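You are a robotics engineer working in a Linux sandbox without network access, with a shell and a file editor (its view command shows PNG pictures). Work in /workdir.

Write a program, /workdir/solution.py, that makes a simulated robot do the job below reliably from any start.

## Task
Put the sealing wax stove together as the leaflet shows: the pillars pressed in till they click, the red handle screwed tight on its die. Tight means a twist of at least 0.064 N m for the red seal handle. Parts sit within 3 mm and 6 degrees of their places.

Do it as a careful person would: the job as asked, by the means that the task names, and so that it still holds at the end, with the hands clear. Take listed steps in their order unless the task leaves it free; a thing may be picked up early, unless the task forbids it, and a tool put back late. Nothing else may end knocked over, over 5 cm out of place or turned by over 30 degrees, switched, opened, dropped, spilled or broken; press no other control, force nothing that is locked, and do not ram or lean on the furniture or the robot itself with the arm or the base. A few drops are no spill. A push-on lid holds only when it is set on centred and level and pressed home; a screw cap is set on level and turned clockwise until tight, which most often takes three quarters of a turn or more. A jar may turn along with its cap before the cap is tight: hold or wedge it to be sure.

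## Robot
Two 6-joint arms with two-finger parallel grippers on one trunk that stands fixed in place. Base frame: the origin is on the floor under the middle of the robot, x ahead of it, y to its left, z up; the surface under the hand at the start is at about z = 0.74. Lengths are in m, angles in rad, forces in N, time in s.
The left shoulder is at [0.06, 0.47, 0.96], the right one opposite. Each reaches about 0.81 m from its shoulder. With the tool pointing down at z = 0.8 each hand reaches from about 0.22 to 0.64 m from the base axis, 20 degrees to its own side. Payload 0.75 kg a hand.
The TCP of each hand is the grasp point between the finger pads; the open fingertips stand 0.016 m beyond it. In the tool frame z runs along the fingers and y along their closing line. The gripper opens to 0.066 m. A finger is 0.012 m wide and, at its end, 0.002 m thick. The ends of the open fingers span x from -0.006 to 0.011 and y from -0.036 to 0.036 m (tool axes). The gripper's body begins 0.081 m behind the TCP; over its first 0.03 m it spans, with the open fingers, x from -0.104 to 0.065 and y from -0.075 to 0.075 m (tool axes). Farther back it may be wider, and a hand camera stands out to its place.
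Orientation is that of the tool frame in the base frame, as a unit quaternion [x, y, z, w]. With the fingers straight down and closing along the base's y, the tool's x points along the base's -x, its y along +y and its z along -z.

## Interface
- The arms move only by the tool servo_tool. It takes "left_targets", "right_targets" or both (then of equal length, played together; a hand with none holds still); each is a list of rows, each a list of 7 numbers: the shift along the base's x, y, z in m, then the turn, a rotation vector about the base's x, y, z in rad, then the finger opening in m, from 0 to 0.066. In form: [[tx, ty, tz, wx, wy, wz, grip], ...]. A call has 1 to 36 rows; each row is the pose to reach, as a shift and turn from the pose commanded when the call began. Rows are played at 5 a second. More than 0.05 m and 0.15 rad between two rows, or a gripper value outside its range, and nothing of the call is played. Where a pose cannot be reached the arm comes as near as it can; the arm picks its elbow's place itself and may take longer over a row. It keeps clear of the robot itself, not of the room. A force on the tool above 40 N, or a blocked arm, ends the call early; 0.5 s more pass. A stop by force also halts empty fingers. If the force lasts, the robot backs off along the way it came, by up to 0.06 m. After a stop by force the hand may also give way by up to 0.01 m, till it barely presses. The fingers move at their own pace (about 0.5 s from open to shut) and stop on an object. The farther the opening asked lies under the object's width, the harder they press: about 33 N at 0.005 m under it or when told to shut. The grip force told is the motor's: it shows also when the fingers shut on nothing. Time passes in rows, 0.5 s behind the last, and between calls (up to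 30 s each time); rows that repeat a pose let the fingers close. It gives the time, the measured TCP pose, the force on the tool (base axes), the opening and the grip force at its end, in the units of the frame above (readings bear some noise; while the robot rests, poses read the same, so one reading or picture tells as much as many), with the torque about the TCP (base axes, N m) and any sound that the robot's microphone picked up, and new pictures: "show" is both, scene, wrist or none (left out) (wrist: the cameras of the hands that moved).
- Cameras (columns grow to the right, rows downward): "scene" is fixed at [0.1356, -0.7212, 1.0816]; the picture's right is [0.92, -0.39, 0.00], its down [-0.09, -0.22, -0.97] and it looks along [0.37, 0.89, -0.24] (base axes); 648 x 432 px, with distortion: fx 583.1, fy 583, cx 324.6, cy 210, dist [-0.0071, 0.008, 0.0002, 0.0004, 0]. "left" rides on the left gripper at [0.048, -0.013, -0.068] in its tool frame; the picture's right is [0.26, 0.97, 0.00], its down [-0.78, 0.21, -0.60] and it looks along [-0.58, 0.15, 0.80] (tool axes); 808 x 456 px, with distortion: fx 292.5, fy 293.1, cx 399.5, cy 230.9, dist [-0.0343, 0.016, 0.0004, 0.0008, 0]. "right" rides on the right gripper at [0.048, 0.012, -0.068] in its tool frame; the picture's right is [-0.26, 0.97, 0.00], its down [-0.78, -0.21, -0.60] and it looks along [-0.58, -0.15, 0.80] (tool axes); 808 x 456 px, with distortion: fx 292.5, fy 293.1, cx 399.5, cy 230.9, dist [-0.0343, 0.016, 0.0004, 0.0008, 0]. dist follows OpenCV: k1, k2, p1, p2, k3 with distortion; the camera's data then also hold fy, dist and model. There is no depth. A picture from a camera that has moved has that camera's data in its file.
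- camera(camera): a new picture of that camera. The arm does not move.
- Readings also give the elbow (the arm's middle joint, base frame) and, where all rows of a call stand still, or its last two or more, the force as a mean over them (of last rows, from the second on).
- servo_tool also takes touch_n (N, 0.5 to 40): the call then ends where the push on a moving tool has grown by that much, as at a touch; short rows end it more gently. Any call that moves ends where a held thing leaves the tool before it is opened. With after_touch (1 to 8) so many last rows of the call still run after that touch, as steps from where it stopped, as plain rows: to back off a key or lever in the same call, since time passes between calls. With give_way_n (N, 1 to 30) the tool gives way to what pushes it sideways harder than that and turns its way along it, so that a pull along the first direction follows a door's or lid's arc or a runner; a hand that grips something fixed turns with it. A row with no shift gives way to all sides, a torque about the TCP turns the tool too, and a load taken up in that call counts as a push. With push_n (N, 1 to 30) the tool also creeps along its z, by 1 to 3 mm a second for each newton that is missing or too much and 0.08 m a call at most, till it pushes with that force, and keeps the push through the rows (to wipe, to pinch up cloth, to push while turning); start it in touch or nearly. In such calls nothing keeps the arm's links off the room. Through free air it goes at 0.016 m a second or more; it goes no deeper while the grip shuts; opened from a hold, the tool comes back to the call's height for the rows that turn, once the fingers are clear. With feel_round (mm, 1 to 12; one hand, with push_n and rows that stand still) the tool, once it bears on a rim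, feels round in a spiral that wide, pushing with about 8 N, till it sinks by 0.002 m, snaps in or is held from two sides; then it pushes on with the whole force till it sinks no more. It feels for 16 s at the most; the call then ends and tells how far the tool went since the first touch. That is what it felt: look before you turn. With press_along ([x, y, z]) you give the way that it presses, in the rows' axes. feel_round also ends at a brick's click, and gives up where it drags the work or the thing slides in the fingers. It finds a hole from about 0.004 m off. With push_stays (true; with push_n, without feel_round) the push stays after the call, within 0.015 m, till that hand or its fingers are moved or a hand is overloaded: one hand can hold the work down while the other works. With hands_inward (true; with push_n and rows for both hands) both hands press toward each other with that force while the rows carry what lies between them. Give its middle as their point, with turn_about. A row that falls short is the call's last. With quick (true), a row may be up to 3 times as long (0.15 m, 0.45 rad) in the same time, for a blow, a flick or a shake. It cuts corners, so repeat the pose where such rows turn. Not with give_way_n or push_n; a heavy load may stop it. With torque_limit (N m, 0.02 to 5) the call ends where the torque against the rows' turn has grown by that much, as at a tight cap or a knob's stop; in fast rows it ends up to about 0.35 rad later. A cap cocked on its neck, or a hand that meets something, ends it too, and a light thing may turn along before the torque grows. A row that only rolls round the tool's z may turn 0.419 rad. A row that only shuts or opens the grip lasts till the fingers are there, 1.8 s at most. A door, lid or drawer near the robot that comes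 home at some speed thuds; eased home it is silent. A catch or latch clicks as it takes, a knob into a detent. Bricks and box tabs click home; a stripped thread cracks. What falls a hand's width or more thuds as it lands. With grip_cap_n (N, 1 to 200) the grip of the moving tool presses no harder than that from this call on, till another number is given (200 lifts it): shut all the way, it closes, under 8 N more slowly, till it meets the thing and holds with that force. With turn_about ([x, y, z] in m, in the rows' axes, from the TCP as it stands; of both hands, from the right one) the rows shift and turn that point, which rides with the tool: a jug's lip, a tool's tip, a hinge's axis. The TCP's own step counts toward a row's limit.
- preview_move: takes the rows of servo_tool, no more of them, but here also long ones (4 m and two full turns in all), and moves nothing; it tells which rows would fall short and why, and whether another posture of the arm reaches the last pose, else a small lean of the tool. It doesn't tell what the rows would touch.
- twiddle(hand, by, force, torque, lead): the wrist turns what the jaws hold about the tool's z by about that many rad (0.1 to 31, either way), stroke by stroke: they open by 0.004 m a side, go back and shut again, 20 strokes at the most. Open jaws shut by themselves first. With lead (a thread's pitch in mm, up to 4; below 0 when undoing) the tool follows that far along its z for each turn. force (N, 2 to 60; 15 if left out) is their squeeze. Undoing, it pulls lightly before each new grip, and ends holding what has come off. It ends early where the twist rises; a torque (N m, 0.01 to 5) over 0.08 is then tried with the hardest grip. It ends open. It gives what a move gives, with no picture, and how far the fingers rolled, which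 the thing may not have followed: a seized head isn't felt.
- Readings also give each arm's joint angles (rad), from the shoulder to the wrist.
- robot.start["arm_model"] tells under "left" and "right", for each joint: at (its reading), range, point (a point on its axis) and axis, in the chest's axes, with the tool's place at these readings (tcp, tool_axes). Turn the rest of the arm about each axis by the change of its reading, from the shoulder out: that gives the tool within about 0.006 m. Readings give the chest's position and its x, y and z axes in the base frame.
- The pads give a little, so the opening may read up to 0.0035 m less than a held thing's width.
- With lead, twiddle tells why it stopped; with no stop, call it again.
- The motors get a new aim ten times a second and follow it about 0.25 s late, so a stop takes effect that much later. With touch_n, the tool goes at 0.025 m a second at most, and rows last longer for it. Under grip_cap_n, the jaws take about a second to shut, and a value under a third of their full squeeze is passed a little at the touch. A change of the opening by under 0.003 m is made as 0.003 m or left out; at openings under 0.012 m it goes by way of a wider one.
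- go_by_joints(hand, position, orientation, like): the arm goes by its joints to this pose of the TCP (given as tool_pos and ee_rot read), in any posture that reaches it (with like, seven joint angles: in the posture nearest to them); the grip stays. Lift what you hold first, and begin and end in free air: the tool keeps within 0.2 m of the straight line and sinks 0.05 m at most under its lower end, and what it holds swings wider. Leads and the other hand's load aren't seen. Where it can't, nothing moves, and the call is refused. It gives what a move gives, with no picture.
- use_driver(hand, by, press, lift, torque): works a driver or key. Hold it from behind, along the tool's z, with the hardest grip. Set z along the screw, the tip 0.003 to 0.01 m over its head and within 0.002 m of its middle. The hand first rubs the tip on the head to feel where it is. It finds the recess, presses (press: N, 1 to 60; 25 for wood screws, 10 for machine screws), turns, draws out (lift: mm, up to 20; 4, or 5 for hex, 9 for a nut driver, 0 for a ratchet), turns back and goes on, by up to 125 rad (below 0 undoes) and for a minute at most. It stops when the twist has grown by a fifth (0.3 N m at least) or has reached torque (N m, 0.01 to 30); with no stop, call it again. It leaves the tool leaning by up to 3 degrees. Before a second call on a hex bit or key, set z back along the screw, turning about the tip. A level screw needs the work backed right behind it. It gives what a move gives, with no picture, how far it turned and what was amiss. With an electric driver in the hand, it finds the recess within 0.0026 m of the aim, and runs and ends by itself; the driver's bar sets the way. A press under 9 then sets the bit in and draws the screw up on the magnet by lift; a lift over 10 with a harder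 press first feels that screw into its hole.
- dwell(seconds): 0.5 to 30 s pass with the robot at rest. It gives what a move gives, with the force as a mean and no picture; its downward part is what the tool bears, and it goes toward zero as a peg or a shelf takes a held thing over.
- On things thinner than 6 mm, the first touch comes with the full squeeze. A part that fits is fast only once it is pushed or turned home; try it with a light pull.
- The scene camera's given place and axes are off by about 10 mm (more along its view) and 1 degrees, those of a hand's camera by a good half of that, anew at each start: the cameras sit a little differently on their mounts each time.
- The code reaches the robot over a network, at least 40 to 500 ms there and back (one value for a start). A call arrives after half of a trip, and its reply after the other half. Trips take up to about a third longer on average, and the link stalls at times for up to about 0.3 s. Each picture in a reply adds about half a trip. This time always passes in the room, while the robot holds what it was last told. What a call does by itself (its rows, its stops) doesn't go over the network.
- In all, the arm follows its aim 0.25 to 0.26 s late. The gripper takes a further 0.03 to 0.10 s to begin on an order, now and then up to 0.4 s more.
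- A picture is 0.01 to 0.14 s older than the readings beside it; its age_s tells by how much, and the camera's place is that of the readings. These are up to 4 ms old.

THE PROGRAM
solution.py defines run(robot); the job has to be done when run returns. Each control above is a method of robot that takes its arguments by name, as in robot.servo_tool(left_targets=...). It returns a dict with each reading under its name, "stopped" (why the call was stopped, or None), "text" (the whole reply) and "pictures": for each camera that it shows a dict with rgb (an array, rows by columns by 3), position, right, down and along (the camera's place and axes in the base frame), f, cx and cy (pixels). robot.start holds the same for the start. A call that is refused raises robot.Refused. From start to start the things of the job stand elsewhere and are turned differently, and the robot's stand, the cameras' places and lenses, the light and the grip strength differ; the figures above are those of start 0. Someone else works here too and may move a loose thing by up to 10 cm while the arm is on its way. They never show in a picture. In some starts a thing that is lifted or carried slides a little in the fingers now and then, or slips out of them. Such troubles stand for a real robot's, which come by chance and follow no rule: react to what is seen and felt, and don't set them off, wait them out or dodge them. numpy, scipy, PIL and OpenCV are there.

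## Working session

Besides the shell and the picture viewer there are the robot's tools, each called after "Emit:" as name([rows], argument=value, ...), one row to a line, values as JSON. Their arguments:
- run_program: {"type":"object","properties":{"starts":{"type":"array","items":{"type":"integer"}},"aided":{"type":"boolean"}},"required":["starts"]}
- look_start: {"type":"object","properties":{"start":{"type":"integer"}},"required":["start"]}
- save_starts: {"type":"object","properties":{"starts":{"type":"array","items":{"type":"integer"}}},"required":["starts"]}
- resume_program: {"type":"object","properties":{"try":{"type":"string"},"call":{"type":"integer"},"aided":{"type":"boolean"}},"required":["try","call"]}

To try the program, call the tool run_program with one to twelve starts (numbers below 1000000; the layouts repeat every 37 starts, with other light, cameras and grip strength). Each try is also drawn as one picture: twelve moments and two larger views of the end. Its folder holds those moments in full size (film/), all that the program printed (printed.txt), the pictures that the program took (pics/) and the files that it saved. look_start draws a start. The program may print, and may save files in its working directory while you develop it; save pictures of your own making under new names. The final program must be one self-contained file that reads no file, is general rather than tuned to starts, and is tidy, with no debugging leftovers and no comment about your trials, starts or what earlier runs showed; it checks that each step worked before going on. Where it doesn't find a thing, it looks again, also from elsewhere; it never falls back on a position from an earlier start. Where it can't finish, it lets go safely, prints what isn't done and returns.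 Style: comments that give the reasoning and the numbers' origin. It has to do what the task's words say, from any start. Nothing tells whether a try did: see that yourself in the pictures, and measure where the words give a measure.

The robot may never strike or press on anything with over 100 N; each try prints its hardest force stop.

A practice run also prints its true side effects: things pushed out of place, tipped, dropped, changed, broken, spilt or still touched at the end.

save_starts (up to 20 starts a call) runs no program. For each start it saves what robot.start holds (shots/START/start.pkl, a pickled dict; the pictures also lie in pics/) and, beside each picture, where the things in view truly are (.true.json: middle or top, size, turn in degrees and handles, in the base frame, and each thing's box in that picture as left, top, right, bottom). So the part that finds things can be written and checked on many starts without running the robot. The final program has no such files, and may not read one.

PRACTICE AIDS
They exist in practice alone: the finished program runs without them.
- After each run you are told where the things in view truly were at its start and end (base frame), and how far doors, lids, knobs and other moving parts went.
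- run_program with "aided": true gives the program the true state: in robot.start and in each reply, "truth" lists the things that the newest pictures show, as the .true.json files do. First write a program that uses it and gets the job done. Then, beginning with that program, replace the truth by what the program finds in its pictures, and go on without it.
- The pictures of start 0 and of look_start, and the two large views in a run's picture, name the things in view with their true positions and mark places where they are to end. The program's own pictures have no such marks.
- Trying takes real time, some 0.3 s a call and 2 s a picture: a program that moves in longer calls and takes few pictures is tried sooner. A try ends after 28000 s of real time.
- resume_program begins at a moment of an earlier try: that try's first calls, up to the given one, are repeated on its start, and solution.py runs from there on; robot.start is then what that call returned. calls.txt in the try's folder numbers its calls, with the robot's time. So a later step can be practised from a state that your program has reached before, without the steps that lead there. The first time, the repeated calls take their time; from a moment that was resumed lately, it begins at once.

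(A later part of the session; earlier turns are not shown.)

```bash
cd /workdir/dev; cat m_geo.py m_view.py
```

```text
from collections import Counter
from contextlib import suppress
from itertools import product

import cv2
import numpy as np
from scipy.spatial import ConvexHull
from scipy.spatial.transform import Rotation

MM = 1e-3
DEG = np.pi / 180
EX, EY, EZ = np.eye(3)


# ------------------------------------------------------------------ poses
# A pose is a 4x4 matrix.  A small change of pose is six numbers: a shift,
# then a rotation vector about a stated pivot, both in the outer frame.

def unit(v):
    v = np.asarray(v, float)
    return v / np.maximum(np.linalg.norm(v, axis=-1, keepdims=True), 1e-12)


def norm(v):
    return float(np.linalg.norm(v))


def rot(vec):
    return cv2.Rodrigues(np.asarray(vec, float))[0]


def rotvec(R):
    return Rotation.from_matrix(R[:3, :3]).as_rotvec()


def pose(p=(0, 0, 0), R=np.eye(3)):
    """A pose from its place and axes; stacks of axes give a stack of poses."""
    T = np.zeros(np.shape(R)[:-2] + (4, 4))
    T[..., :3, :3], T[..., :3, 3], T[..., 3, 3] = R, p, 1
    return T


def inv(T):
    return pose(-T[:3, :3].T @ T[:3, 3], T[:3, :3].T)


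def apply(T, X):
    return np.asarray(X, float) @ T[:3, :3].T + T[:3, 3]


def shifted(T, d):
    return pose(T[:3, 3] + d, T[:3, :3])


def backed(T, distance):
    """A tool pose drawn back along its fingers."""
    return shifted(T, -distance * T[:3, 2])


def nudged(T, d, pivot=None):
    """T shifted by d[:3] and turned by d[3:] about the pivot (its own origin)."""
    pivot = T[:3, 3] if pivot is None else pivot
    R = rot(d[3:])
    return pose(pivot + d[:3] + R @ (T[:3, 3] - pivot), R @ T[:3, :3])


def change(A, B, pivot=None):
    """The six numbers d for which nudged(A, d, pivot) is B."""
    pivot = A[:3, 3] if pivot is None else pivot
    D = B @ inv(A)
    return np.r_[apply(D, pivot) - pivot, rotvec(D)]


def angle(a, b):
    return float(np.arccos(np.clip(unit(a) @ unit(b), -1, 1)))


def turn_onto(a, b):
    """The smallest rotation that takes direction a to direction b."""
    axis = np.cross(a, b)
    if norm(axis) < 1e-9:
        axis = np.cross(a, EX if abs(unit(a)[0]) < 0.9 else EY)
    return rot(unit(axis) * angle(a, b))


def wrap(a, period=2 * np.pi):
    return (a + period / 2) % period - period / 2


# ----------------------------------------------------------------- solids
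# Each solid tells its edges as seen from an eye (points and tangents), which
# sight lines it blocks, and how far points are from it.

def along_line(a, b, step):
    n = max(2, int(norm(b - a) / step))
    t = (np.arange(n) + 0.5)[:, None] / n
    return a + t * (b - a), np.tile(unit(b - a), (n, 1))


def round_circle(centre, r, step):
    n = int(np.clip(2 * np.pi * r / step, 12, 90))
    a = (np.arange(n) + 0.5) * 2 * np.pi / n
    out = np.c_[np.cos(a), np.sin(a), np.zeros(n)]
    return centre + r * out, np.cross(EZ, out), out


def joined(pieces):
    pieces = [p for p in pieces if len(p[0])]
    if not pieces:
        return np.zeros((0, 3)), np.zeros((0, 3))
    return np.vstack([p[0] for p in pieces]), np.vstack([p[1] for p in pieces])


class Box:
    """A cuboid given by its spans along x, y and z, in mm."""

    def __init__(self, x, y, z, foot=True):
        self.lo, self.hi = np.array([x, y, z], float).T * MM
        self.foot = foot
        self.centre, self.span = (self.lo + self.hi) / 2, norm(self.hi - self.lo) / 2

    def edges(self, eye, step):
        ends = (self.lo, self.hi)
        faces = (eye < self.lo, eye > self.hi)
        pieces = []
        for k in range(3):
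            i, j = (k + 1) % 3, (k + 2) % 3
            for si in (0, 1):
                for sj in (0, 1):
                    a = self.lo.copy()
                    a[i], a[j] = ends[si][i], ends[sj][j]
                    on_foot = k != 2 and a[2] == self.lo[2]
                    if (faces[si][i] or faces[sj][j]) and (self.foot or not on_foot):
                        b = a.copy()
                        b[k] = self.hi[k]
                        pieces.append(along_line(a, b, step))
        return joined(pieces)

    def blocks(self, eye, X, grow):
        d = X - eye
        d[np.abs(d) < 1e-9] = 1e-9
        a, b = (self.lo - grow - eye) / d, (self.hi + grow - eye) / d
        near, far = np.minimum(a, b).max(1), np.maximum(a, b).min(1)
        return (near < far) & (near < 1) & (far > 0)

    def distance(self, X):
        d = np.maximum(self.lo - X, X - self.hi)
        return np.linalg.norm(np.maximum(d, 0), axis=-1) + np.minimum(d.max(-1), 0)


class Lathe:
    """A solid turned about z: rows of (height, radius) in mm, from the foot up.

    rims lists the rows whose circle shows as an edge; the outline always does.
    """

    def __init__(self, profile, rims=None, at=(0, 0)):
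        self.z, self.r = np.array(profile, float).T * MM
        self.rims = (0, len(profile) - 1) if rims is None else rims
        self.at = np.array([*at, 0.0]) * MM
        self.centre = self.at + (self.z[0] + self.z[-1]) / 2 * EZ
        self.span = np.hypot((self.z[-1] - self.z[0]) / 2, self.r.max())

    def edges(self, eye, step):
        eye = eye - self.at
        z, r = self.z, self.r
        away, bearing = max(np.hypot(*eye[:2]), 1e-6), np.arctan2(eye[1], eye[0])
        slope = np.diff(r) / np.diff(z)
        pieces = []
        for k, s in enumerate(slope):
            # The sight line grazes a cone where the surface normal is square to it.
            c = (r[k] + s * (eye[2] - z[k])) / away
            if abs(c) < 1:
                for a in bearing + np.array([-1, 1]) * np.arccos(c):
                    out = np.array([np.cos(a), np.sin(a), 0])
                    pieces.append(along_line(r[k] * out + z[k] * EZ,
                                             r[k + 1] * out + z[k + 1] * EZ, step))
        for k in range(len(z)):
            X, T, out = round_circle(z[k] * EZ, r[k], step)
            sight = eye - X
            below = sight[:, 2] < 0 if k == 0 else ((out - slope[k - 1] * EZ) * sight).sum(1) > 0
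            above = sight[:, 2] > 0 if k == len(z) - 1 else ((out - slope[k] * EZ) * sight).sum(1) > 0
            seen = below | above if k in self.rims else below != above
            pieces.append((X[seen], T[seen]))
        X, T = joined(pieces)
        return X + self.at, T

    def blocks(self, eye, X, grow):
        eye, X = eye - self.at, X - self.at
        d = X - eye
        d[np.abs(d) < 1e-9] = 1e-9
        z = self.z.copy()
        z[0] -= grow
        z[-1] += grow
        hit = np.zeros(len(X), bool)
        for k in range(len(z) - 1):
            s = (self.r[k + 1] - self.r[k]) / (self.z[k + 1] - self.z[k])
            a, b = (z[k] - eye[2]) / d[:, 2], (z[k + 1] - eye[2]) / d[:, 2]
            near, far = np.maximum(np.minimum(a, b), 0), np.minimum(np.maximum(a, b), 1)
            # Radius squared of the sight line less the cone's: a parabola in t.
            r0, r1 = self.r[k] + grow + s * (eye[2] - self.z[k]), s * d[:, 2]
            A = (d[:, :2] ** 2).sum(1) - r1 ** 2
            B = d[:, :2] @ eye[:2] - r0 * r1
            C = eye[:2] @ eye[:2] - r0 ** 2
            low = np.minimum(np.maximum(-B / np.maximum(A, 1e-12), near), far)
            for t in (near, far, low):
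                hit |= (near < far) & (A * t * t + 2 * B * t + C < 0)
        return hit

    def distance(self, X):
        X = X - self.at
        side = np.hypot(X[..., 0], X[..., 1]) - np.interp(X[..., 2], self.z, self.r)
        end = np.maximum(self.z[0] - X[..., 2], X[..., 2] - self.z[-1])
        return np.hypot(np.maximum(side, 0), np.maximum(end, 0)) + np.minimum(np.maximum(side, end), 0)


class Mark:
    """The rim of a hole in a level face (mm): an edge with no bulk of its own."""

    def __init__(self, x, y, z, radius, square=False, facing=1):
        self.centre, self.radius = np.array([x, y, z], float) * MM, radius * MM
        self.square, self.facing, self.span = square, facing, 0.0

    def edges(self, eye, step):
        if (eye[2] - self.centre[2]) * self.facing < 0:
            return joined([])
        if not self.square:
            return round_circle(self.centre, self.radius, step / 2)[:2]
        c = self.centre + self.radius * np.array([[1, 1, 0], [-1, 1, 0], [-1, -1, 0], [1, -1, 0]])
        return joined([along_line(c[k - 1], c[k], step / 2) for k in range(4)])


class Hull:
    """The convex hull of some corners (mm); it hides and collides, but is not matched."""

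    def __init__(self, corners):
        self.corners = np.array(corners, float) * MM
        planes = np.unique(ConvexHull(self.corners).equations.round(7), axis=0)
        self.normals, self.offsets = planes[:, :3], planes[:, 3]
        self.centre = self.corners.mean(0)
        self.span = np.linalg.norm(self.corners - self.centre, axis=1).max()

    def edges(self, eye, step):
        return joined([])

    def blocks(self, eye, X, grow):
        rate = (X - eye) @ self.normals.T
        rate[np.abs(rate) < 1e-9] = 1e-9
        t = (grow - self.offsets - self.normals @ eye) / rate
        return np.where(rate < 0, t, 0).max(1).clip(0) < np.where(rate > 0, t, 1).min(1).clip(None, 1)

    def distance(self, X):
        return (X @ self.normals.T + self.offsets).max(-1)


class Placed:
    """A solid moved to another pose within its body."""

    def __init__(self, solid, T):
        self.solid, self.T, self.back = solid, T, inv(T)
        self.centre, self.span = apply(T, solid.centre), solid.span

    def edges(self, eye, step):
        X, T = self.solid.edges(apply(self.back, eye), step)
        return apply(self.T, X), T @ self.T[:3, :3].T

    def blocks(self, eye, X, grow):
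        return self.solid.blocks(apply(self.back, eye), apply(self.back, X), grow)

    def distance(self, X):
        return self.solid.distance(apply(self.back, X))


class Body:
    """Solids that move together, with their pose T in the work frame."""

    def __init__(self, name, solids, T=None):
        self.name, self.solids = name, solids
        self.bulk = [s for s in solids if s.span > 0]
        self.T = np.eye(4) if T is None else T

    def edges(self, eye, step):
        """Edge points and tangents that face the eye, hidden or not."""
        X, T = joined([s.edges(apply(inv(self.T), eye), step) for s in self.solids])
        return apply(self.T, X), T @ self.T[:3, :3].T

    def blocks(self, eye, X, grow=-0.15 * MM):
        """Which points it hides; it is shrunk a little so as not to hide its own skin."""
        back = inv(self.T)
        eye, X = apply(back, eye), apply(back, X)
        sight = unit(X - eye)
        hit = np.zeros(len(X), bool)
        for s in self.bulk:
            to = s.centre - eye
            near = to @ to - (sight @ to) ** 2 < (s.span + abs(grow)) ** 2
            if near.any():
                hit[near] |= s.blocks(eye, X[near], grow)
        return hit

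    def distance(self, X):
        X = apply(inv(self.T), X)
        return np.min([s.distance(X) for s in self.bulk], axis=0)

    @property
    def middle(self):
        return apply(self.T, self.bulk[0].centre)

    def outline(self, step=5 * MM):
        """Points on its edges and outlines as seen from all round, in its own frame."""
        return np.vstack([s.edges(eye, step)[0] for s in self.bulk for eye in np.vstack([np.eye(3), -np.eye(3)])])
from m_geo import *
# --------------------------------------------------------------- pictures

class View:
    """One picture with its lens and, in T, the camera's pose (x right, y down)."""

    def __init__(self, picture):
        self.rgb = np.asarray(picture["rgb"]).astype(np.float32)
        self.smooth = cv2.GaussianBlur(self.rgb, (0, 0), 0.6)
        self.height, self.width = self.rgb.shape[:2]
        self.focal = np.array([picture["f"], picture.get("fy", picture["f"])])
        self.middle = np.array([picture["cx"], picture["cy"]])
        self.dist = np.array(picture.get("dist", np.zeros(5)), float)
        axes = np.c_[picture["right"], picture["down"], picture["along"]]
        self.told = pose(picture["position"], Rotation.from_matrix(axes).as_matrix())
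        self.T = self.told.copy()
        self.hidden = np.zeros((self.height, self.width), bool)

    @property
    def eye(self):
        return self.T[:3, 3]

    def pixels(self, C):
        """Pixels of points given in the camera's own frame."""
        z = np.maximum(C[..., 2], 1e-4)
        x, y = np.clip(C[..., 0] / z, -3, 3), np.clip(C[..., 1] / z, -3, 3)
        k1, k2, p1, p2, k3 = self.dist
        s = x * x + y * y
        k = 1 + s * (k1 + s * (k2 + s * k3))
        u = x * k + 2 * p1 * x * y + p2 * (s + 2 * x * x)
        v = y * k + 2 * p2 * x * y + p1 * (s + 2 * y * y)
        return np.stack([u, v], -1) * self.focal + self.middle

    def project(self, X):
        return self.pixels(apply(inv(self.T), X))

    def rays(self, uv):
        """Unit sight lines through these pixels, in the work frame."""
        uv = np.asarray(uv, float)
        xy = (uv - self.middle) / self.focal
        one = np.ones_like(xy[..., :1])
        for _ in range(8):
            xy = xy + (uv - self.pixels(np.concatenate([xy, one], -1))) / self.focal * 0.9
        return unit(np.concatenate([xy, one], -1)) @ self.T[:3, :3].T

    def on_level(self, uv, z):
        d = self.rays(uv)
        return self.eye + d * ((z - self.eye[2]) / np.minimum(d[..., 2], -1e-3))[..., None]

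    def pixel_area(self, X):
        """The area, square to the sight line, that one pixel covers at each of these points."""
        C = apply(inv(self.T), X)
        return C[:, 2] ** 3 / np.linalg.norm(C, axis=1) / self.focal.prod()

    def shows(self, uv, margin=4):
        """Which pixels lie in the picture and off the hand's own fingers."""
        ok = ((uv > margin) & (uv < np.array([self.width, self.height]) - 1 - margin)).all(-1)
        at = np.where(ok[..., None], uv, 0).round().astype(int)
        return ok & ~self.hidden[at[..., 1], at[..., 0]]

    def colours(self, uv):
        uv = uv.astype(np.float32)
        return cv2.remap(self.smooth, uv[..., 0], uv[..., 1], cv2.INTER_LINEAR,
                         borderMode=cv2.BORDER_REPLICATE)

    def edges_across(self, uv, normal, reach, keep=3):
        """Offsets (px) and strengths of the best few edges on each normal."""
        s = np.arange(-reach - 2, reach + 2.01, 0.5)
        line = uv[:, None] + s[None, :, None] * normal[:, None]
        side = np.c_[-normal[:, 1], normal[:, 0]][:, None]
        profile = sum(self.colours(line + t * side) for t in (-1.5, -0.5, 0.5, 1.5)) / 4
        # Steps count against the brightness around them, so shadow hides little.
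        step = np.linalg.norm(profile[:, 4:] - profile[:, :-4], axis=2)
        level = 25 + (profile[:, 4:] + profile[:, :-4]).mean(2) / 2
        left, mid, right = step[:, :-2], step[:, 1:-1], step[:, 2:]
        peak = np.where((mid >= left) & (mid > right), mid / level[:, 1:-1], 0)
        best = np.argsort(-peak, axis=1)[:, :keep]
        left, mid, right, peak = (np.take_along_axis(a, best, 1) for a in (left, mid, right, peak))
        fine = 0.25 * (left - right) / np.minimum(left - 2 * mid + right, -1e-6)
        return s[3:-3][best] + np.clip(fine, -0.25, 0.25), peak
```

```bash
cd /workdir/dev; cat m_model.py m_fit.py
```

```text
from m_view import *
# ------------------------------------------------------------------ the kit
# The work frame has its origin on the felt under the middle of the walnut base,
# x away from the robot, y to its left, z up.  All sizes are the kit's own, in mm,
# measured from close-up pictures.

BASE_TOP = 18
STOVE = (0, 50)
CORNERS = [(21, -21), (21, 21), (-21, -21), (-21, 21)]
POCKET = (-25, -70)
FORK = (0, -22)
FORK_SEAT = 66.5
RACK_SLOTS = [(-10, 210), (-80, 210), (-10, 270), (-80, 270)]
HOB_RAILS = (-140, 110)
STAND = (30, -240)
FELT = ((-205, 105), (-315, 355))
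TABLE = -7


def fixtures():
    """What is fixed on the project board; the cameras find their place by it."""
    rails = [Box((-175, -105), (110 + y - 3, 110 + y + 3), (0, 12), foot=False) for y in (-11, 11)]
    return [Body("felt", [Box(*FELT, (-0.01, 0), foot=False)]), Body("rails", rails),
            Body("rack", [Box((-105, 15), (185, 295), (0, 11), foot=False)]),
            Body("stand", [Box((10, 50), (-260, -220), (0, 14), foot=False), Mark(*STAND, 14, 9.35)]),
            Body("rest", [Box((-135, -105), (-221.6, -211.8), (0, 10), foot=False)])]


def base_shape():
    """The walnut base with its recesses and the spoon's fork; it lies loose on the felt."""
    sx, sy = STOVE
    solids = [Box((-50, 50), (-100, 100), (0, BASE_TOP), foot=False),
              Mark(sx, sy, BASE_TOP, 19.55), Mark(*POCKET, BASE_TOP, 12.6, square=True),
              Lathe([(BASE_TOP, 4.8), (23, 2.95), (64.4, 2.95)], rims=(0,), at=FORK),
              Box((-9.3, 9.3), (-24.9, -19.1), (64.4, FORK_SEAT))]
    solids += [Box(x, (-24.9, -19.1), (FORK_SEAT, 73), foot=False) for x in ((-9.3, -7.25), (7.25, 9.3))]
    return solids + [Mark(sx + x, sy + y, BASE_TOP, 3.2) for x, y in CORNERS]


LEAFLET = (297, 210, 63 * DEG)  # an A3 sheet, its half width, and how steeply it stands


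def leaflet_shape():
    """The leaflet and its prop; the origin is the middle of the sheet's lower edge."""
    length, half, slope = LEAFLET
    side = [(0, 0), (length * np.cos(slope), length * np.sin(slope)), (193, 0)]
    return [Placed(Box((0, length), (-half, half), (-0.01, 0)), pose(R=rot(-slope * EY))),
            Hull([(x, y, z) for x, z in side for y in (-half, half)])]


def rod(a, b, profile, rims=()):
    """A turned solid whose axis runs from a towards b (mm)."""
    return Placed(Lathe(profile, rims), pose(np.multiply(a, MM), turn_onto(EZ, np.subtract(b, a))))


def shape_of(kind):
    """A part's solids; its origin is the middle of its foot, z up when assembled."""
    if kind == "pillar":
        return [Lathe([(8, 5.9), (52, 5.9)]), Lathe([(0, 2.2), (1.3, 2.95), (8, 2.95)], rims=(0,)),
                Lathe([(52, 2.95), (58.7, 2.95), (60, 2.2)], rims=(2,))]
    if kind == "tea light":
        return [Lathe([(0, 18.9), (20, 19)])]
    if kind == "hob":
        marks = [Mark(x, y, z, r, facing=f) for z, f in ((0, -1), (4.8, 1))
                 for x, y, r in [(0, 0, 13.4)] + [(x, y, 3.7) for x, y in CORNERS]]
        return [Box((-28, 28), (-28, 28), (0, 4.8))] + marks
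    if kind == "die":
        return [Box((-11.9, 11.9), (-11.9, 11.9), (0, 17.6)),
                Lathe([(17.6, 3.8), (24.5, 3.8), (27, 2.9)], rims=(2,))]
    if kind == "handle":
        return [Lathe([(0, 8.5), (12.1, 8.4), (24.6, 7.25), (46.2, 13.5), (61.2, 13.5), (68.2, 6.5)], rims=(0, 1))]
    # The spoon: its cup with a flat lip and the wax in it, and along x the wire and the wooden grip.
    return [Lathe([(0, 9.2), (10.1, 12.6)]), Lathe([(10.1, 16.05), (11.3, 16.05)]), Mark(0, 0, 11.5, 11.85),
            rod((15.6, 0, 10.3), (35, 0, 16.1), [(0, 1.5), (20.2, 1.5)]),
            rod((0, 0, 16.1), (1, 0, 16.1), [(35, 1.5), (39.7, 1.5)]),
            rod((0, 0, 16.1), (1, 0, 16.1), [(39.7, 3.85), (44.5, 5.95), (104, 5.95), (105.6, 5.1)], rims=(0,))]


# ----------------------------------------------------------------- the hand
# Tool frame, mm.  A finger is a wedge whose end is 9.7 wide about x = 2.6.
# Its cross-sections are: z, the span of x, and the span of y from its inner face.

PAD_X = 2.6 * MM
FINGER = [(16, (-2.2, 7.5), (0, 2.3)), (-20, (-15.1, 14.9), (3.4, 17.5)), (-38, (-21.5, 19), (5.2, 24.5)),
          (-46, (-24.5, 26), (6, 26)), (-54, (-27, 29), (7, 27.5)), (-70, (-20, 21), (8, 28))]
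FINGER_LINES = [((7.47, -0.17, 16), (-2.17, -0.17, 16), 0.15, 0.85, 8),
                ((-2.17, -0.17, 16), (-18.66, 4.37, -30), 0.04, 1.0, 50),
                ((7.47, 2.27, 16), (14.85, 17.48, -20), 0.06, 0.9, 50)]


def on_finger(points, side, opening):
    """Points of one finger (mm, from its inner face) in the tool frame (m)."""
    return (np.array(points, float) * MM + opening / 2 * EY) * (1, side, 1)


# The rest of the hand, as cross-sections (z, span of x, span of y): the fingers'
# rail, the hand camera, a second camera's housing opposite it, and the wrist.
HOUSINGS = [[(-70, (-40, 30), (-75, 75)), (-115, (-40, 30), (-75, 75))],
            [(-70, (35, 60), (-28, 28)), (-82, (30, 65), (-28, 28)), (-111, (30, 65), (-28, 28))],
            [(-92, (-98, -62), (-28, 28)), (-120, (-112, -40), (-28, 28)), (-142, (-100, -35), (-28, 28))],
            [(-115, (-35, 35), (-45, 45)), (-230, (-35, 35), (-35, 35))]]


# The deck that the arms stand on, in the robot's frame, with 12 mm to spare.
DECK = ((-300, 207), (-700, 700), (600, 849))


def skin(sections, step):
    """Points about `step` apart on a solid lofted through these cross-sections."""
    def between_ends(a, b):
        return np.linspace(a, b, 2 + int(np.abs(np.subtract(b, a)).max() / step))

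    rows = np.array([(z, *xs, *ys) for z, xs, ys in sections], float)
    points = []
    for k, (z, x0, x1, y0, y1) in enumerate(np.vstack([between_ends(a, b) for a, b in zip(rows, rows[1:])])):
        points += [(x, y, z) for x in between_ends(x0, x1) for y in between_ends(y0, y1)
                   if k == 0 or x in (x0, x1) or y in (y0, y1)]
    return np.array(points)


FINGER_SKIN = np.vstack([skin(FINGER[:2], 4), skin(FINGER[1:], 9)])
HOUSING_SKIN = np.vstack([skin(sections, 12) for sections in HOUSINGS]) * MM
HAND_CORNERS = np.array([(x, y, z) for z, xs, ys in sum(HOUSINGS, []) for x in xs for y in ys]) * MM


def hand_skin(opening):
    return np.vstack([on_finger(FINGER_SKIN, side, opening) for side in (-1, 1)] + [HOUSING_SKIN])
from m_model import *
# ------------------------------------------------- fitting shapes to pictures

# Edges are found to about 0.3 px, but some ten neighbours err alike.
EDGE_VARIANCE = 0.3 ** 2 * 10


def spread(shift, turn):
    """Covariance of a pose from its sigmas in mm and degrees (one or three each)."""
    return np.diag(np.r_[np.ones(3) * np.multiply(shift, MM), np.ones(3) * np.multiply(turn, DEG)] ** 2)


def visible_edges(view, bodies, blockers, spacing=5):
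    """Edge samples of these bodies that the view shows, about `spacing` px apart."""
    pieces = []
    for body in bodies:
        near = max(min(body.distance(view.eye[None])[0], 0.6), 0.06)
        pieces.append(body.edges(view.eye, near * spacing / view.focal[0]))
    X, T = joined(pieces)
    ok = (apply(inv(view.T), X)[:, 2] > 0.02) & view.shows(view.project(X))
    X, T = X[ok], T[ok]
    for body in list(bodies) + [b for b in blockers if b not in bodies]:
        if len(X):
            ok = ~body.blocks(view.eye, X)
            X, T = X[ok], T[ok]
    return X, T


class Matches:
    """Model edge points in one view, each with the picture's edges near it."""

    def __init__(self, view, X, T, reach):
        self.view, self.X, self.uv = view, X, view.project(X)
        along = unit(view.project(X + 1e-4 * T) - self.uv)
        self.normal = np.c_[-along[:, 1], along[:, 0]]
        self.offset, strength = view.edges_across(self.uv, self.normal, reach)
        # Grain makes steps of up to 4 % of the brightness; real edges mostly over 20 %.
        self.trust = np.clip((strength - 0.04) / 0.16, 0, 1)
        # The shapes are known to 0.2 mm, which close to the camera is a pixel or more.
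        self.slack = 0.2 * MM * view.focal[0] / apply(inv(view.T), X)[:, 2:]

    def across(self, X):
        return ((self.view.project(X) - self.uv) * self.normal).sum(-1)

    def weigh(self, D, pivot, scale):
        """Residuals, robust weights, variances and Jacobian, with the model moved by D."""
        X, scale = apply(D, self.X), np.hypot(scale, self.slack)
        at = self.across(X[None] + np.vstack([np.zeros(3), 1e-5 * np.eye(3)])[:, None])
        slope = (at[1:] - at[0]).T / 1e-5
        miss = self.offset - at[0][:, None]
        weight = self.trust / (1 + (miss / scale) ** 2) ** 2
        best = weight.argmax(1)[:, None]
        miss, weight = (np.take_along_axis(a, best, 1)[:, 0] for a in (miss, weight))
        variance = EDGE_VARIANCE * np.maximum(scale[:, 0], 1) ** 2
        return miss, weight, variance, np.c_[slope, np.cross(X - pivot, slope)]


class Fit:
    """What a fit found: its information matrix, and how many samples met an edge."""

    def __init__(self, info, hits, count):
        self.info, self.hits, self.count = info, hits, count
        self.share = hits / max(count, 1)


def fit_pose(views, sample, mover, prior, cov, reaches, pivot):
    """Move mover.T, a body or the one view's camera, till the edges agree.

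    sample(view) gives the model's edge points; prior and cov (about the pivot)
    hold the pose in the directions that the pictures leave open.
    """
    is_camera = mover is views[0]
    stiffness = np.linalg.inv(cov)
    result = Fit(np.zeros((6, 6)), 0, 0)
    for reach in reaches:
        found = [(view, *sample(view)) for view in views]
        found = [Matches(*f, reach) for f in found if len(f[1])]
        if not found:
            return Fit(np.zeros((6, 6)), 0, 0)
        start = mover.T
        for scale in np.array([0.6, 0.45, 0.35, 0.35]) * reach:
            D = np.eye(4) if is_camera else mover.T @ inv(start)
            miss, weight, variance, J = (np.concatenate(a) for a in zip(*(m.weigh(D, pivot, scale) for m in found)))
            J = -J if is_camera else J
            weighted = J.T * weight / variance
            info = weighted @ J
            pull = weighted @ miss + stiffness @ change(mover.T, prior, pivot)
            mover.T = nudged(mover.T, np.linalg.solve(info + stiffness, pull), pivot)
        result = Fit(info, weight.sum(), len(weight))
    return result


def edge_field(view, blur):
    """Per pixel, how strongly and which way edges run, for coarse searches."""
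    g = cv2.GaussianBlur(view.rgb, (0, 0), blur)
    level = 25 + g.mean(2, keepdims=True)
    gx, gy = (cv2.Sobel(g, -1, *d) * blur / 8 / level for d in ((1, 0), (0, 1)))
    field = np.dstack([(gx * gx).sum(2), (gx * gy).sum(2), (gy * gy).sum(2)])
    field /= field[..., :1] + field[..., 2:] + 0.06 ** 2
    field[view.hidden] = 0
    return field


def field_scores(view, field, X, T):
    """For each row of edge points X with tangents T, the agreement with the field."""
    uv = view.project(X)
    t = unit(view.project(X + 1e-4 * T) - uv)
    tx, ty = t[..., 0], t[..., 1]
    uv = uv.astype(np.float32)
    f = cv2.remap(field, uv[..., 0], uv[..., 1], cv2.INTER_LINEAR)
    # Edges along the tangent count in full, crossing ones by half against it.
    return (f[..., 0] * (ty * ty - tx * tx / 2) - f[..., 1] * 3 * tx * ty
            + f[..., 2] * (tx * tx - ty * ty / 2)).sum(-1)


def likely_poses(views, sample, mover, cov, pivot, blur, tries=3000, keep=4):
    """Draw poses around mover.T as cov spreads them; return the best few."""
    is_camera = mover is views[0]
    draws = np.random.default_rng(0).multivariate_normal(np.zeros(6), cov, tries)
    draws[0] = 0
    R = Rotation.from_rotvec(draws[:, 3:]).as_matrix()
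    score = np.zeros(tries)
    for view in views:
        X, T = (a[::max(1, len(a) // 150)] for a in sample(view))
        if not len(X):
            continue
        if is_camera:
            X, T = (X - pivot - draws[:, None, :3]) @ R + pivot, T @ R
        else:
            X, T = (X - pivot) @ R.swapaxes(1, 2) + pivot + draws[:, None, :3], T @ R.swapaxes(1, 2)
        score += field_scores(view, edge_field(view, blur), X, T)
    return [nudged(mover.T, draws[k], pivot) for k in np.argsort(-score)[:keep]]


def best_fit(views, sample, mover, starts, cov, reaches, pivot):
    """Fit from each of several starting poses and keep the one that meets most edges."""
    prior, tried = mover.T, []
    for T in starts:
        mover.T = T
        fit = fit_pose(views, sample, mover, prior, cov, reaches, pivot)
        tried.append((fit, mover.T))
    fit, mover.T = max(tried, key=lambda t: t[0].hits * t[0].share)
    return fit


def finger_edges(opening):
    X, T = [], []
    for side in (-1, 1):
        for a, b, first, last, count in FINGER_LINES:
            a, b = on_finger([a, b], side, opening)
            X.append(a + np.linspace(first, last, count)[:, None] * (b - a))
            T.append(np.tile(unit(b - a), (count, 1)))
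    return np.vstack(X), np.vstack(T)


def find_mount(view, told, opening):
    """Where the camera sits on the hand, from the outline of the open fingers."""
    view.T = told
    X, T = finger_edges(opening)
    uv = view.project(X[::3])
    t = unit(view.project(X[::3] + 1e-4 * T[::3]) - uv)
    normal = np.c_[-t[:, 1], t[:, 0]]
    inside = view.project(np.array([on_finger((2, 6, -3), np.sign(y), opening) for y in X[::3, 1]]))
    normal *= np.sign(((uv - inside) * normal).sum(1))[:, None]
    light = np.log(cv2.GaussianBlur(view.rgb, (0, 0), 1.5).max(2) + 15)

    def lit(uv):
        uv = uv.astype(np.float32)
        return cv2.remap(light, uv[..., 0], uv[..., 1], cv2.INTER_LINEAR, borderMode=cv2.BORDER_REPLICATE)

    # The black fingers are darker than all behind them; mounts are off by some 6 mm.
    shift = np.zeros(3)
    for span, step, gap in ((21, 1.5, 5), (2, 0.5, 2)):
        grid = np.arange(-span, span + 0.1, step) * MM
        grid = np.stack(np.meshgrid(grid, grid, grid), -1).reshape(-1, 3) + shift
        uv = view.project(X[None, ::3] - grid[:, None])
        shift = grid[np.clip(lit(uv + gap * normal) - lit(uv - gap * normal), -0.6, 0.6).mean(1).argmax()]
    view.T = shifted(told, shift)
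    fit = fit_pose([view], lambda v: (X, T), view, told, spread(6, 0.6), (6, 4, 2), told[:3, 3])
    return view.T, fit.share


def finger_mask(view, mount, opening):
    """The pixels that the hand's own fingers cover, with a margin of 4 px."""
    mask = np.zeros((view.height, view.width), np.uint8)
    rings = np.array([[(x, y, z) for x in xs for y in ys] for z, xs, ys in FINGER])
    for side in (-1, 1):
        for a, b in zip(rings, rings[1:]):
            corners = np.vstack([a, b])
            skin = corners[:, None] + np.linspace(0, 1, 8)[:, None, None, None] * (corners - corners[:, None])
            C = apply(inv(mount), on_finger(skin.reshape(-1, 3), side, opening))
            uv = view.pixels(C[(np.abs(C[:, :2]) < 2.5 * C[:, 2:]).all(1)])
            if len(uv):
                cv2.fillConvexPoly(mask, cv2.convexHull(uv.round().astype(np.int32)), 1)
    return cv2.dilate(mask, np.ones((9, 9), np.uint8)) > 0
```

```bash
cd /workdir/dev; cat m_kin.py m_arm.py m_find.py
```

```text
from m_fit import *
# ------------------------------------------------------------ the arm's build
# Six joints, all right-handed: waist (z), shoulder (y), elbow (y), forearm (z),
# wrist (y), roll (z).  At zero the arm points straight up.

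def turn_about(axis, a):
    """Rotations about a coordinate axis, by one angle or by an array of them."""
    i, j = (axis + 1) % 3, (axis + 2) % 3
    R = np.zeros(np.shape(a) + (3, 3))
    R[..., axis, axis] = 1
    R[..., i, i] = R[..., j, j] = np.cos(a)
    R[..., j, i] = np.sin(a)
    R[..., i, j] = -R[..., j, i]
    return R


def turn_y(a):
    return turn_about(1, a)


def turn_z(a):
    return turn_about(2, a)


def leaning(heading, lean, roll=0.0):
    """Tool axes with the fingers leaning from straight down towards the heading."""
    return turn_z(heading) @ turn_y(np.pi - lean) @ turn_z(roll)


class Chain:
    """Forward and inverse kinematics of one arm, in the robot's base frame."""

    def __init__(self, model, chest):
        point = np.array(model["point"], float)
        self.shoulder = point[1] + chest
        upper = point[3] - point[1]
        self.upper = norm(upper)
        self.fore = norm(point[5] - point[3])
        self.hand = norm(model["tcp"] - point[5])
        # The upper arm is cranked: its line leans ahead of the shoulder's reading.
        ahead = np.cross(unit(model["axis"][1]), EZ)
        self.crank = np.arctan2(upper @ ahead, upper[2]) - model["at"][1]
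        self.limits = np.array(model["range"], float)[[0, 1, 3, 4, 5, 6]]
        # One arm is the other's mirror image: it counts its z joints the other way.
        mirror = np.sign(model["axis"][0][2])
        self.signs = np.array([mirror, 1, 1, mirror, 1, mirror])

    def frames(self, q):
        """The tool's pose, and each joint's axis and a point on it."""
        waist = turn_z(q[0])
        elbow = self.shoulder + waist @ turn_y(q[1] + self.crank)[:, 2] * self.upper
        fore = waist @ turn_y(q[1] + q[2])
        wrist = elbow + fore[:, 2] * self.fore
        rolled = fore @ turn_z(q[3])
        R = rolled @ turn_y(q[4]) @ turn_z(q[5])
        axes = np.array([EZ, waist[:, 1], waist[:, 1], fore[:, 2], rolled[:, 1], R[:, 2]])
        points = np.array([self.shoulder, self.shoulder, elbow, wrist, wrist, wrist])
        return pose(wrist + R[:, 2] * self.hand, R), axes, points

    def forward(self, q):
        return self.frames(q)[0]

    def jacobian(self, q):
        T, axes, points = self.frames(q)
        return np.vstack([np.cross(axes, T[:3, 3] - points).T, axes.T])

    def to_wrist(self, T):
        return T[..., :3, 3] - T[..., :3, 2] * self.hand - self.shoulder

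    def inverse(self, T, like=None):
        """Joint angles for tool poses, elbow up; a far wrist is drawn in to full stretch."""
        x, y, z = np.moveaxis(self.to_wrist(T), -1, 0)
        a, b = self.upper, self.fore
        bend = np.arccos(np.clip((x * x + y * y + z * z - a * a - b * b) / (2 * a * b), -1, 1))
        lift = np.arctan2(b * np.sin(bend), a + b * np.cos(bend))
        q1, q2, q3 = np.arctan2(y, x), np.arctan2(np.hypot(x, y), z) - lift - self.crank, bend + self.crank
        R = (turn_z(q1) @ turn_y(q2 + q3)).swapaxes(-1, -2) @ T[..., :3, :3]
        q4, q5 = np.arctan2(R[..., 1, 2], R[..., 0, 2]), np.arccos(np.clip(R[..., 2, 2], -1, 1))
        q6 = np.arctan2(R[..., 2, 1], -R[..., 2, 0])
        # The wrist has two postures for each pose; take the one nearer to `like`.
        flip = np.abs(wrap(q4 - (0.0 if like is None else like[3]))) > np.pi / 2
        return np.stack([q1, q2, q3, wrap(q4 + np.pi * flip), q5 * (1 - 2 * flip), wrap(q6 + np.pi * flip)], -1)

    def strain(self, q):
        """How awkward these postures are for fine work; infinite beyond the joints' range."""
        spare = np.minimum(q - self.limits[:, 0], self.limits[:, 1] - q) - (0, 0.03, 0.05, 0, 0.1, 0.15)
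        bend = q[..., 2] - self.crank
        # A stretched arm steers coarsely, and a straight wrist can't steer sideways.
        cost = (np.clip(0.8 - bend, 0, None) / 0.4) ** 2 + 0.15 * q[..., 3] ** 2 + 0.05 * q[..., 5] ** 2
        cost += (0.2 + np.sin(q[..., 3]) ** 2) * 2 * np.exp(-(q[..., 4] / 0.25) ** 2)
        return np.where((spare.min(-1) > 0) & (bend > 0.3), cost, np.inf)

    def levers(self, q):
        """Gravity's pull on each joint, as a share of its pull on the stretched arm."""
        T, axes, points = self.frames(q)
        # Rough shares of the arm's weight: at the elbow, the wrist and mid-hand.
        weights = ((0.40, points[2], 2), (0.35, points[3], 3), (0.25, (points[3] + T[:3, 3]) / 2, 6))
        torque = np.zeros(6)
        for share, place, joints in weights:
            torque[:joints] += share * (np.cross(place - points[:joints], -EZ) * axes[:joints]).sum(1)
        return torque / np.array([1, 0.5, 0.2, 0.025, 0.025, 1])


class PoseError:
    """A Kalman filter for how far the hand truly lies from where it is read.

    The error is a sum of: an offset at each joint; a shift and turn fixed in the
    room; one fixed in the hand; bending and play under gravity; and a rest that
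    is forgotten as the arm moves on.  The sigmas follow the robot's data sheet
    (some millimetres and 2 to 6 degrees in all).
    """

    SIGMA = np.r_[[0.008] * 3, [0.035] * 3, [0.006] * 3, [0.004] * 3, [0.001] * 3, [0.006] * 3,
                  [0.008] * 2, [0.02] * 2, [0.012] * 2]
    REST = np.array([0.0015, 0.0012, 0.0012, 0.007, 0.004, 0.007])

    def __init__(self, chain, q):
        self.chain, self.q = chain, q
        self.state = np.zeros(len(self.SIGMA) + 6)
        self.cov = np.diag(np.r_[self.SIGMA, self.REST] ** 2)

    def allow_turn(self, pivot, sigma):
        """Allow for the whole room being thought turned about an upright axis through this point."""
        way = np.zeros(len(self.state))
        way[0], way[6:9] = 1, np.cross(EZ, self.chain.shoulder - pivot)
        self.cov += sigma ** 2 * np.outer(way, way)

    def kept(self, q):
        return np.exp(-norm(q - self.q) / 0.5)

    def design(self, q):
        J, R, lever = self.chain.jacobian(q), self.chain.forward(q)[:3, :3], self.chain.levers(q)
        return np.hstack([J, np.eye(6), np.kron(np.eye(2), R), J[:, 1:5] * lever[1:5],
                          J[:, 3:5] * np.tanh(lever[3:5] / 0.1), J])

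    def at(self, q):
        """The error at these joint angles, as a change of pose about the TCP."""
        state = self.state.copy()
        state[-6:] *= self.kept(q)
        return self.design(q) @ state

    def advance(self, q):
        """Follow the arm to q; returns the covariance of the error there."""
        keep = np.r_[np.ones(len(self.SIGMA)), np.full(6, 0.97 * self.kept(q))]
        self.state = keep * self.state
        self.cov = np.outer(keep, keep) * self.cov
        self.cov[-6:, -6:] += np.diag((1 - keep[-6:] ** 2) * self.REST ** 2)
        self.q = q
        H = self.design(q)
        return H @ self.cov @ H.T + spread(0.2, 0.08)

    def correct(self, seen, info):
        """Take in a picture: `seen` is the fitted error, with this filter as its prior."""
        H = self.design(self.q)
        prior = H @ self.cov @ H.T + spread(0.2, 0.08)
        gain = self.cov @ H.T @ np.linalg.inv(prior)
        after = np.linalg.inv(np.linalg.inv(prior) + info)
        self.state = self.state + gain @ (seen - H @ self.state)
        self.cov = self.cov - gain @ (prior - after) @ gain.T
from m_kin import *
# ------------------------------------------------------------ moving one hand

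OPEN = 0.066
ROWS_A_CALL = 36
STIFFNESS = np.array([43, 265, 227, 10, 37, 10])  # N m per rad, of each joint


class Play:
    """How far each joint rests from its command: sag, and friction either way.

    lag = sag * lever + bias - way * (friction + loaded * |lever|), where way is
    the sign of the joint's last movement.  The four figures per joint start from
    measured means (mrad) and are learnt from every free move.
    """

    MEAN = np.array([[0, 0, 1.5, 0], [27, 0, 4, 14], [9, 0, 3, 6],
                     [4, 0, 3, 0], [4, 0, 4, 0], [0, 0, 3, 0]]) * 1e-3
    SIGMA = np.array([[0, 1, 1, 0], [8, 4, 3, 5], [5, 3, 3, 3],
                      [4, 2, 2, 1], [4, 2, 2, 1], [0, 2, 2, 0]]) * 1e-3
    SCATTER = 3e-3

    def __init__(self, chain):
        self.chain, self.figures = chain, self.MEAN.copy()
        self.cov = np.array([np.diag(s ** 2) for s in self.SIGMA])

    def terms(self, q, way):
        lever = self.chain.levers(q)
        return np.c_[lever, np.ones(6), -way, -way * np.abs(lever)]

    def lag(self, q, way):
        return (self.terms(q, way) * self.figures).sum(1)

    def learn(self, q, way, lag):
        for j, h in enumerate(self.terms(q, way)):
            miss = lag[j] - h @ self.figures[j]
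            if abs(way[j]) == 1 and abs(miss) < 0.03:
                gain = self.cov[j] @ h / (h @ self.cov[j] @ h + self.SCATTER ** 2)
                self.figures[j] += gain * miss
                self.cov[j] += np.diag(self.SIGMA[j] ** 2) * 0.01 - np.outer(gain, h @ self.cov[j])


def between(A, B, shift, turn):
    """Poses from A (left out) to B in steps of at most this shift and turn."""
    d = change(A, B)
    n = max(1, int(np.ceil(max(norm(d[:3]) / shift, norm(d[3:]) / turn))))
    return [nudged(A, d * k / n) for k in range(1, n + 1)]


class Hand:
    """One arm with its gripper and camera.  T is where the tool truly is."""

    def __init__(self, robot, name):
        self.robot, self.name = robot, name
        start = robot.start
        self.chain = Chain(start["arm_model"][name], np.array(start["chest position"]))
        self.held, self.hold, self.first_hold, self.held_width = None, None, None, None
        self.grip, self.heard, self.bad_poses = OPEN, "", []
        self.take_in(start)
        self.error, self.play = PoseError(self.chain, self.q), Play(self.chain)
        self.command, self.in_step = self.read, False
        self.mount = inv(self.read) @ View(start["pictures"][name]).told

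    def take_in(self, reply):
        self.reply = reply
        R = Rotation.from_quat(reply[self.name + "_ee_rot"]).as_matrix()
        self.read = pose(reply[self.name + "_tool_pos"], R)
        angles = np.delete(reply[self.name + "_joint angles"], 2) * self.chain.signs
        self.q = self.chain.inverse(self.read, angles)
        self.opening = reply[self.name + "_grip_width"]
        self.heard += reply.get("heard", "") + " "

    @property
    def T(self):
        return nudged(self.read, self.error.at(self.q))

    def joints_for(self, T, like):
        """The joint readings at which the tool truly lies at T."""
        q = self.chain.inverse(T, like)
        for _ in range(2):
            q = self.chain.inverse(nudged(T, -self.error.at(q)), q)
        return q

    def send(self, commands, grip=None, **options):
        """Play these commanded poses, in as many calls as it takes; tells what stopped them."""
        self.grip = self.grip if grip is None else float(np.clip(grip, 0, OPEN))
        queue = list(commands)
        while queue:
            # A row may be 0.05 m and 0.15 rad long; a rotation vector folds over at half a turn.
            rows = [np.zeros(6)]
            while queue and len(rows) <= ROWS_A_CALL and norm(rows[-1][3:]) < 2.6:
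                step = change(self.command, queue[0]) - rows[-1]
                parts = np.ceil(max(norm(step[:3]) / 0.0495, norm(step[3:]) / 0.149, 1))
                rows.append(rows[-1] + step / parts)
                if parts == 1:
                    queue.pop(0)
            targets = [row.tolist() + [self.grip] for row in rows[1:]]
            self.take_in(self.robot.servo_tool(**{self.name + "_targets": targets}, **options))
            if self.reply["stopped"] or "out of reach" in self.reply["text"]:
                # The robot then takes the measured pose for its command.
                self.command, self.in_step = self.read, False
                return self.reply["stopped"] or "out of reach"
            self.command = nudged(self.command, rows[-1])
        return None

    def squeeze(self, opening, force=200):
        """Move the fingers alone; such a row lasts till they are there."""
        self.send([self.command], grip=opening, grip_cap_n=force)

    def commanded(self, q, way, push=(0, 0, 0)):
        """The pose to command for the joints to read q while the tool pushes with this force."""
        torque = self.chain.jacobian(q)[:3].T @ push
        return self.chain.forward(q - self.play.lag(q, way) + torque / STIFFNESS)

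    def follow(self, path, settle=True, push=(0, 0, 0), free=True, **options):
        """Play joint angles, leading each joint by its sag and friction."""
        start, way, commands = self.q, np.zeros(6), []
        for before, q in zip([start] + path, path):
            way = np.clip(way + (q - before) / 0.002, -1, 1)
            commands.append(self.commanded(q, way, push))
        if not settle:
            return self.send(commands, **options)
        # A joint left at the edge of its friction creeps on, so the lead is taken back on arrival.
        stopped = self.send(commands + commands[-1:] * 2 + [self.commanded(path[-1], np.zeros(6))], **options)
        if free and self.in_step:
            moved = (np.abs(self.q - start) > 0.01) * way
            self.play.learn(self.q, moved, self.q - self.chain.inverse(commands[-1], self.q))
        return stopped

    def line(self, waypoints, step):
        """Joint angles that take the tool straight through these true poses."""
        path, here, q = [], self.T, self.q
        for goal in waypoints:
            for T in between(here, goal, step, 4 * step):
                q = self.joints_for(T, q)
                path.append(q)
            here = goal
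        return path

    def move(self, *waypoints, step=0.03, **options):
        return self.follow(self.line(waypoints, step), **options)

    def swing(self, stops, **options):
        """Go through free air from one set of joint angles to the next, at a brisk pace."""
        path = []
        for a, b in zip([self.q] + stops, stops):
            poses = [self.chain.forward(q) for q in np.linspace(a, b, 5)]
            pace = max(max(norm(d[:3]) / 0.044, norm(d[3:]) / 0.125) for d in map(change, poses, poses[1:]))
            path += list(np.linspace(a, b, 2 + int(max(4 * pace, np.abs(b - a).max() / 0.15)))[1:])
        stopped = self.follow(path, **options)
        if not self.in_step and not self.reply["stopped"]:
            self.fix_command(self.commanded(self.q, np.zeros(6)) if stopped else self.command)
        return stopped

    def fix_command(self, C):
        """Rows count from the command, which isn't told; going by the joints sets it outright."""
        try:
            self.take_in(self.robot.go_by_joints(
                hand=self.name, position=C[:3, 3].tolist(), like=np.insert(self.q * self.chain.signs, 2, 0).tolist(),
                orientation=Rotation.from_matrix(C[:3, :3]).as_quat().tolist()))
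            self.command, self.in_step = C, not self.reply["stopped"]
        except self.robot.Refused:
            pass

    def strain(self, T):
        """How awkward each of these true tool poses is to work at."""
        return self.chain.strain(self.chain.inverse(T @ inv(self.T) @ self.read))

    def centred(self, point):
        """The tool's pose, moved along its closing line till this point is midway between the pads."""
        T = self.T
        return shifted(T, T[:3, 1] * (T[:3, 1] @ (point - T[:3, 3])))

    def heading(self, p):
        return np.arctan2(*(p - self.chain.shoulder)[1::-1])

    def viewpoints(self, p, distance, aside=0.0):
        """Tool poses from which the camera sees this point above the fingertips, and their costs."""
        sight = self.mount[:3, 3] + distance * self.mount[:3, :3] @ unit([0, -0.3, 1])
        leans = np.arange(-15, 60, 5) * DEG
        poses = np.array([pose(p - R @ sight, R) for R in leaning(self.heading(p), leans, aside)])
        return poses, self.strain(poses) + (leans / 0.7) ** 2

    def calibrate(self):
        """Find how the camera sits on the hand; tells whether the fingers showed well enough."""
        view = View(self.robot.camera(camera=self.name)["pictures"][self.name])
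        mount, share = find_mount(view, inv(self.read) @ view.told, self.opening)
        self.mount = mount
        return share > 0.7

    def picture(self):
        view = View(self.robot.camera(camera=self.name)["pictures"][self.name])
        view.T, view.hidden = self.T @ self.mount, finger_mask(view, self.mount, self.opening)
        return view

    def locate(self, view, landmarks, blockers, guess=None):
        """Correct the hand's pose by the landmarks in its newest picture; tells whether they showed."""
        cov, pivot = self.error.advance(self.q), self.T[:3, 3]
        view.T = self.T @ self.mount

        def sample(v):
            return visible_edges(v, landmarks, blockers)

        prior, starts = view.T, [view.T if guess is None else guess]
        fit = best_fit([view], sample, view, starts, cov, (8, 4, 2), pivot)
        # A true fit meets 80 to 95 % of the edges; with fewer it may have caught on the wrong ones.
        if fit.share < 0.8:
            starts, view.T = [view.T], prior
            starts += likely_poses([view], sample, view, 2 * cov, pivot, 3) + likely_poses([view], sample, view, cov, pivot, 1.5)
            fit = best_fit([view], sample, view, starts, cov, (6, 3, 2), pivot)
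        view.fit = fit
        found = fit.share > 0.5 and fit.count > 20
        if found:
            self.error.correct(change(self.read, view.T @ inv(self.mount)), fit.info)
        view.T = self.T @ self.mount
        return found
from m_arm import *
# ---------------------------------------------------------- finding things

def tints(view):
    """Per pixel: the logs of green over red and of blue over red, and the brightness."""
    log = np.log(cv2.GaussianBlur(view.rgb, (0, 0), 1.0) + 8)
    return log[..., 1] - log[..., 0], log[..., 2] - log[..., 0], view.smooth.max(2)


def evolve(score, sigma, rounds=9, count=1200):
    """The vector that scores best, sought by drawing ever closer round the best twentieth."""
    rng, mean, cov = np.random.default_rng(0), np.zeros(len(sigma)), np.diag(np.square(sigma))
    for _ in range(rounds):
        draws = rng.multivariate_normal(mean, cov, count)
        best = draws[np.argsort(-score(draws))[:count // 20]]
        mean, cov = best.mean(0), 1.5 * np.cov(best.T) + 1e-3 * cov
    return best[0]


def sampled(view, picture, step=12):
    """Sight lines through a grid of pixels that show the room, and the picture's values there."""
    uv = np.stack(np.meshgrid(np.arange(6, view.width, step), np.arange(6, view.height, step)), -1).reshape(-1, 2)
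    uv = uv[view.shows(uv)]
    return view.rays(uv), picture[uv[:, 1], uv[:, 0]]


def camera_over_board(view, guess):
    """Where this camera is in the work frame, or None; guess is the work frame's rough pose.

    The felt is the only large patch that is greener than red (by 13 to 25 %; the
    table, the floor and paper are not).  Its outline gives the pose roughly, edges finely.
    """
    green, _, bright = tints(view)
    rays, felt = sampled(view, (green > 0.06) & (bright > 35))
    (x0, x1), (y0, y1) = np.multiply(FELT, MM)
    sigma, eye = np.array([0.07, 0.07, 0.006, 2.5 * DEG, 2.5 * DEG, 8 * DEG]), view.eye - guess[:3, 3]

    def placed(d):
        return (eye + d[..., :3]), Rotation.from_rotvec(d[..., 3:]).as_matrix()

    def score(d):
        at, R = placed(d)
        r = R.astype(np.float32) @ rays.T.astype(np.float32)
        x, y = (at[:, k, None] - at[:, 2:] * r[:, k] / np.minimum(r[:, 2], -1e-3) for k in (0, 1))
        inside = (x > x0) & (x < x1) & (y > y0) & (y < y1)
        # Things lie on the felt, so other colours within it count only half against a pose.
        return inside @ np.where(felt, 1, -0.5) - ((d / sigma) ** 2).sum(1)

    if felt.sum() < 30:
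        return None
    at, R = placed(evolve(score, sigma))
    told, view.T = view.T, pose(at, R @ view.T[:3, :3])
    bodies, cov, pivot = fixtures(), spread(8, 1.2), np.zeros(3)
    blockers = bodies + [Body("base", base_shape())]

    def sample(v):
        return visible_edges(v, bodies, blockers)

    coarse = view.T
    fit = best_fit([view], sample, view, likely_poses([view], sample, view, cov, pivot, 3), 9 * cov, (12, 6, 3, 2), pivot)
    found, view.T = view.T, told
    view.debug = fit, change(coarse, found, pivot)
    return found if fit.share > 0.5 and fit.count > 100 else None


def place_board(sightings, work):
    """The level work frame that asks the least of the hands' errors; sightings are (hand, camera's pose in it)."""
    def errors(work):
        # The hands tell the heading to a degree or two; within that, the board is taken to lie square.
        square = 3 * np.tanh(rotvec(work)[2:] / (3 * DEG))
        return np.concatenate([square] + [np.linalg.solve(np.linalg.cholesky(hand.error.advance(hand.q)),
                                                          change(hand.T, work @ camera @ inv(hand.mount)))
                                          for hand, camera in sightings])

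    free = np.eye(6)[[0, 1, 2, 5]]
    for _ in range(4):
        slope = np.array([errors(nudged(work, 1e-4 * d)) - errors(work) for d in free]).T / 1e-4
        work = nudged(work, np.linalg.lstsq(slope, -errors(work), rcond=None)[0] @ free)
    return work
```

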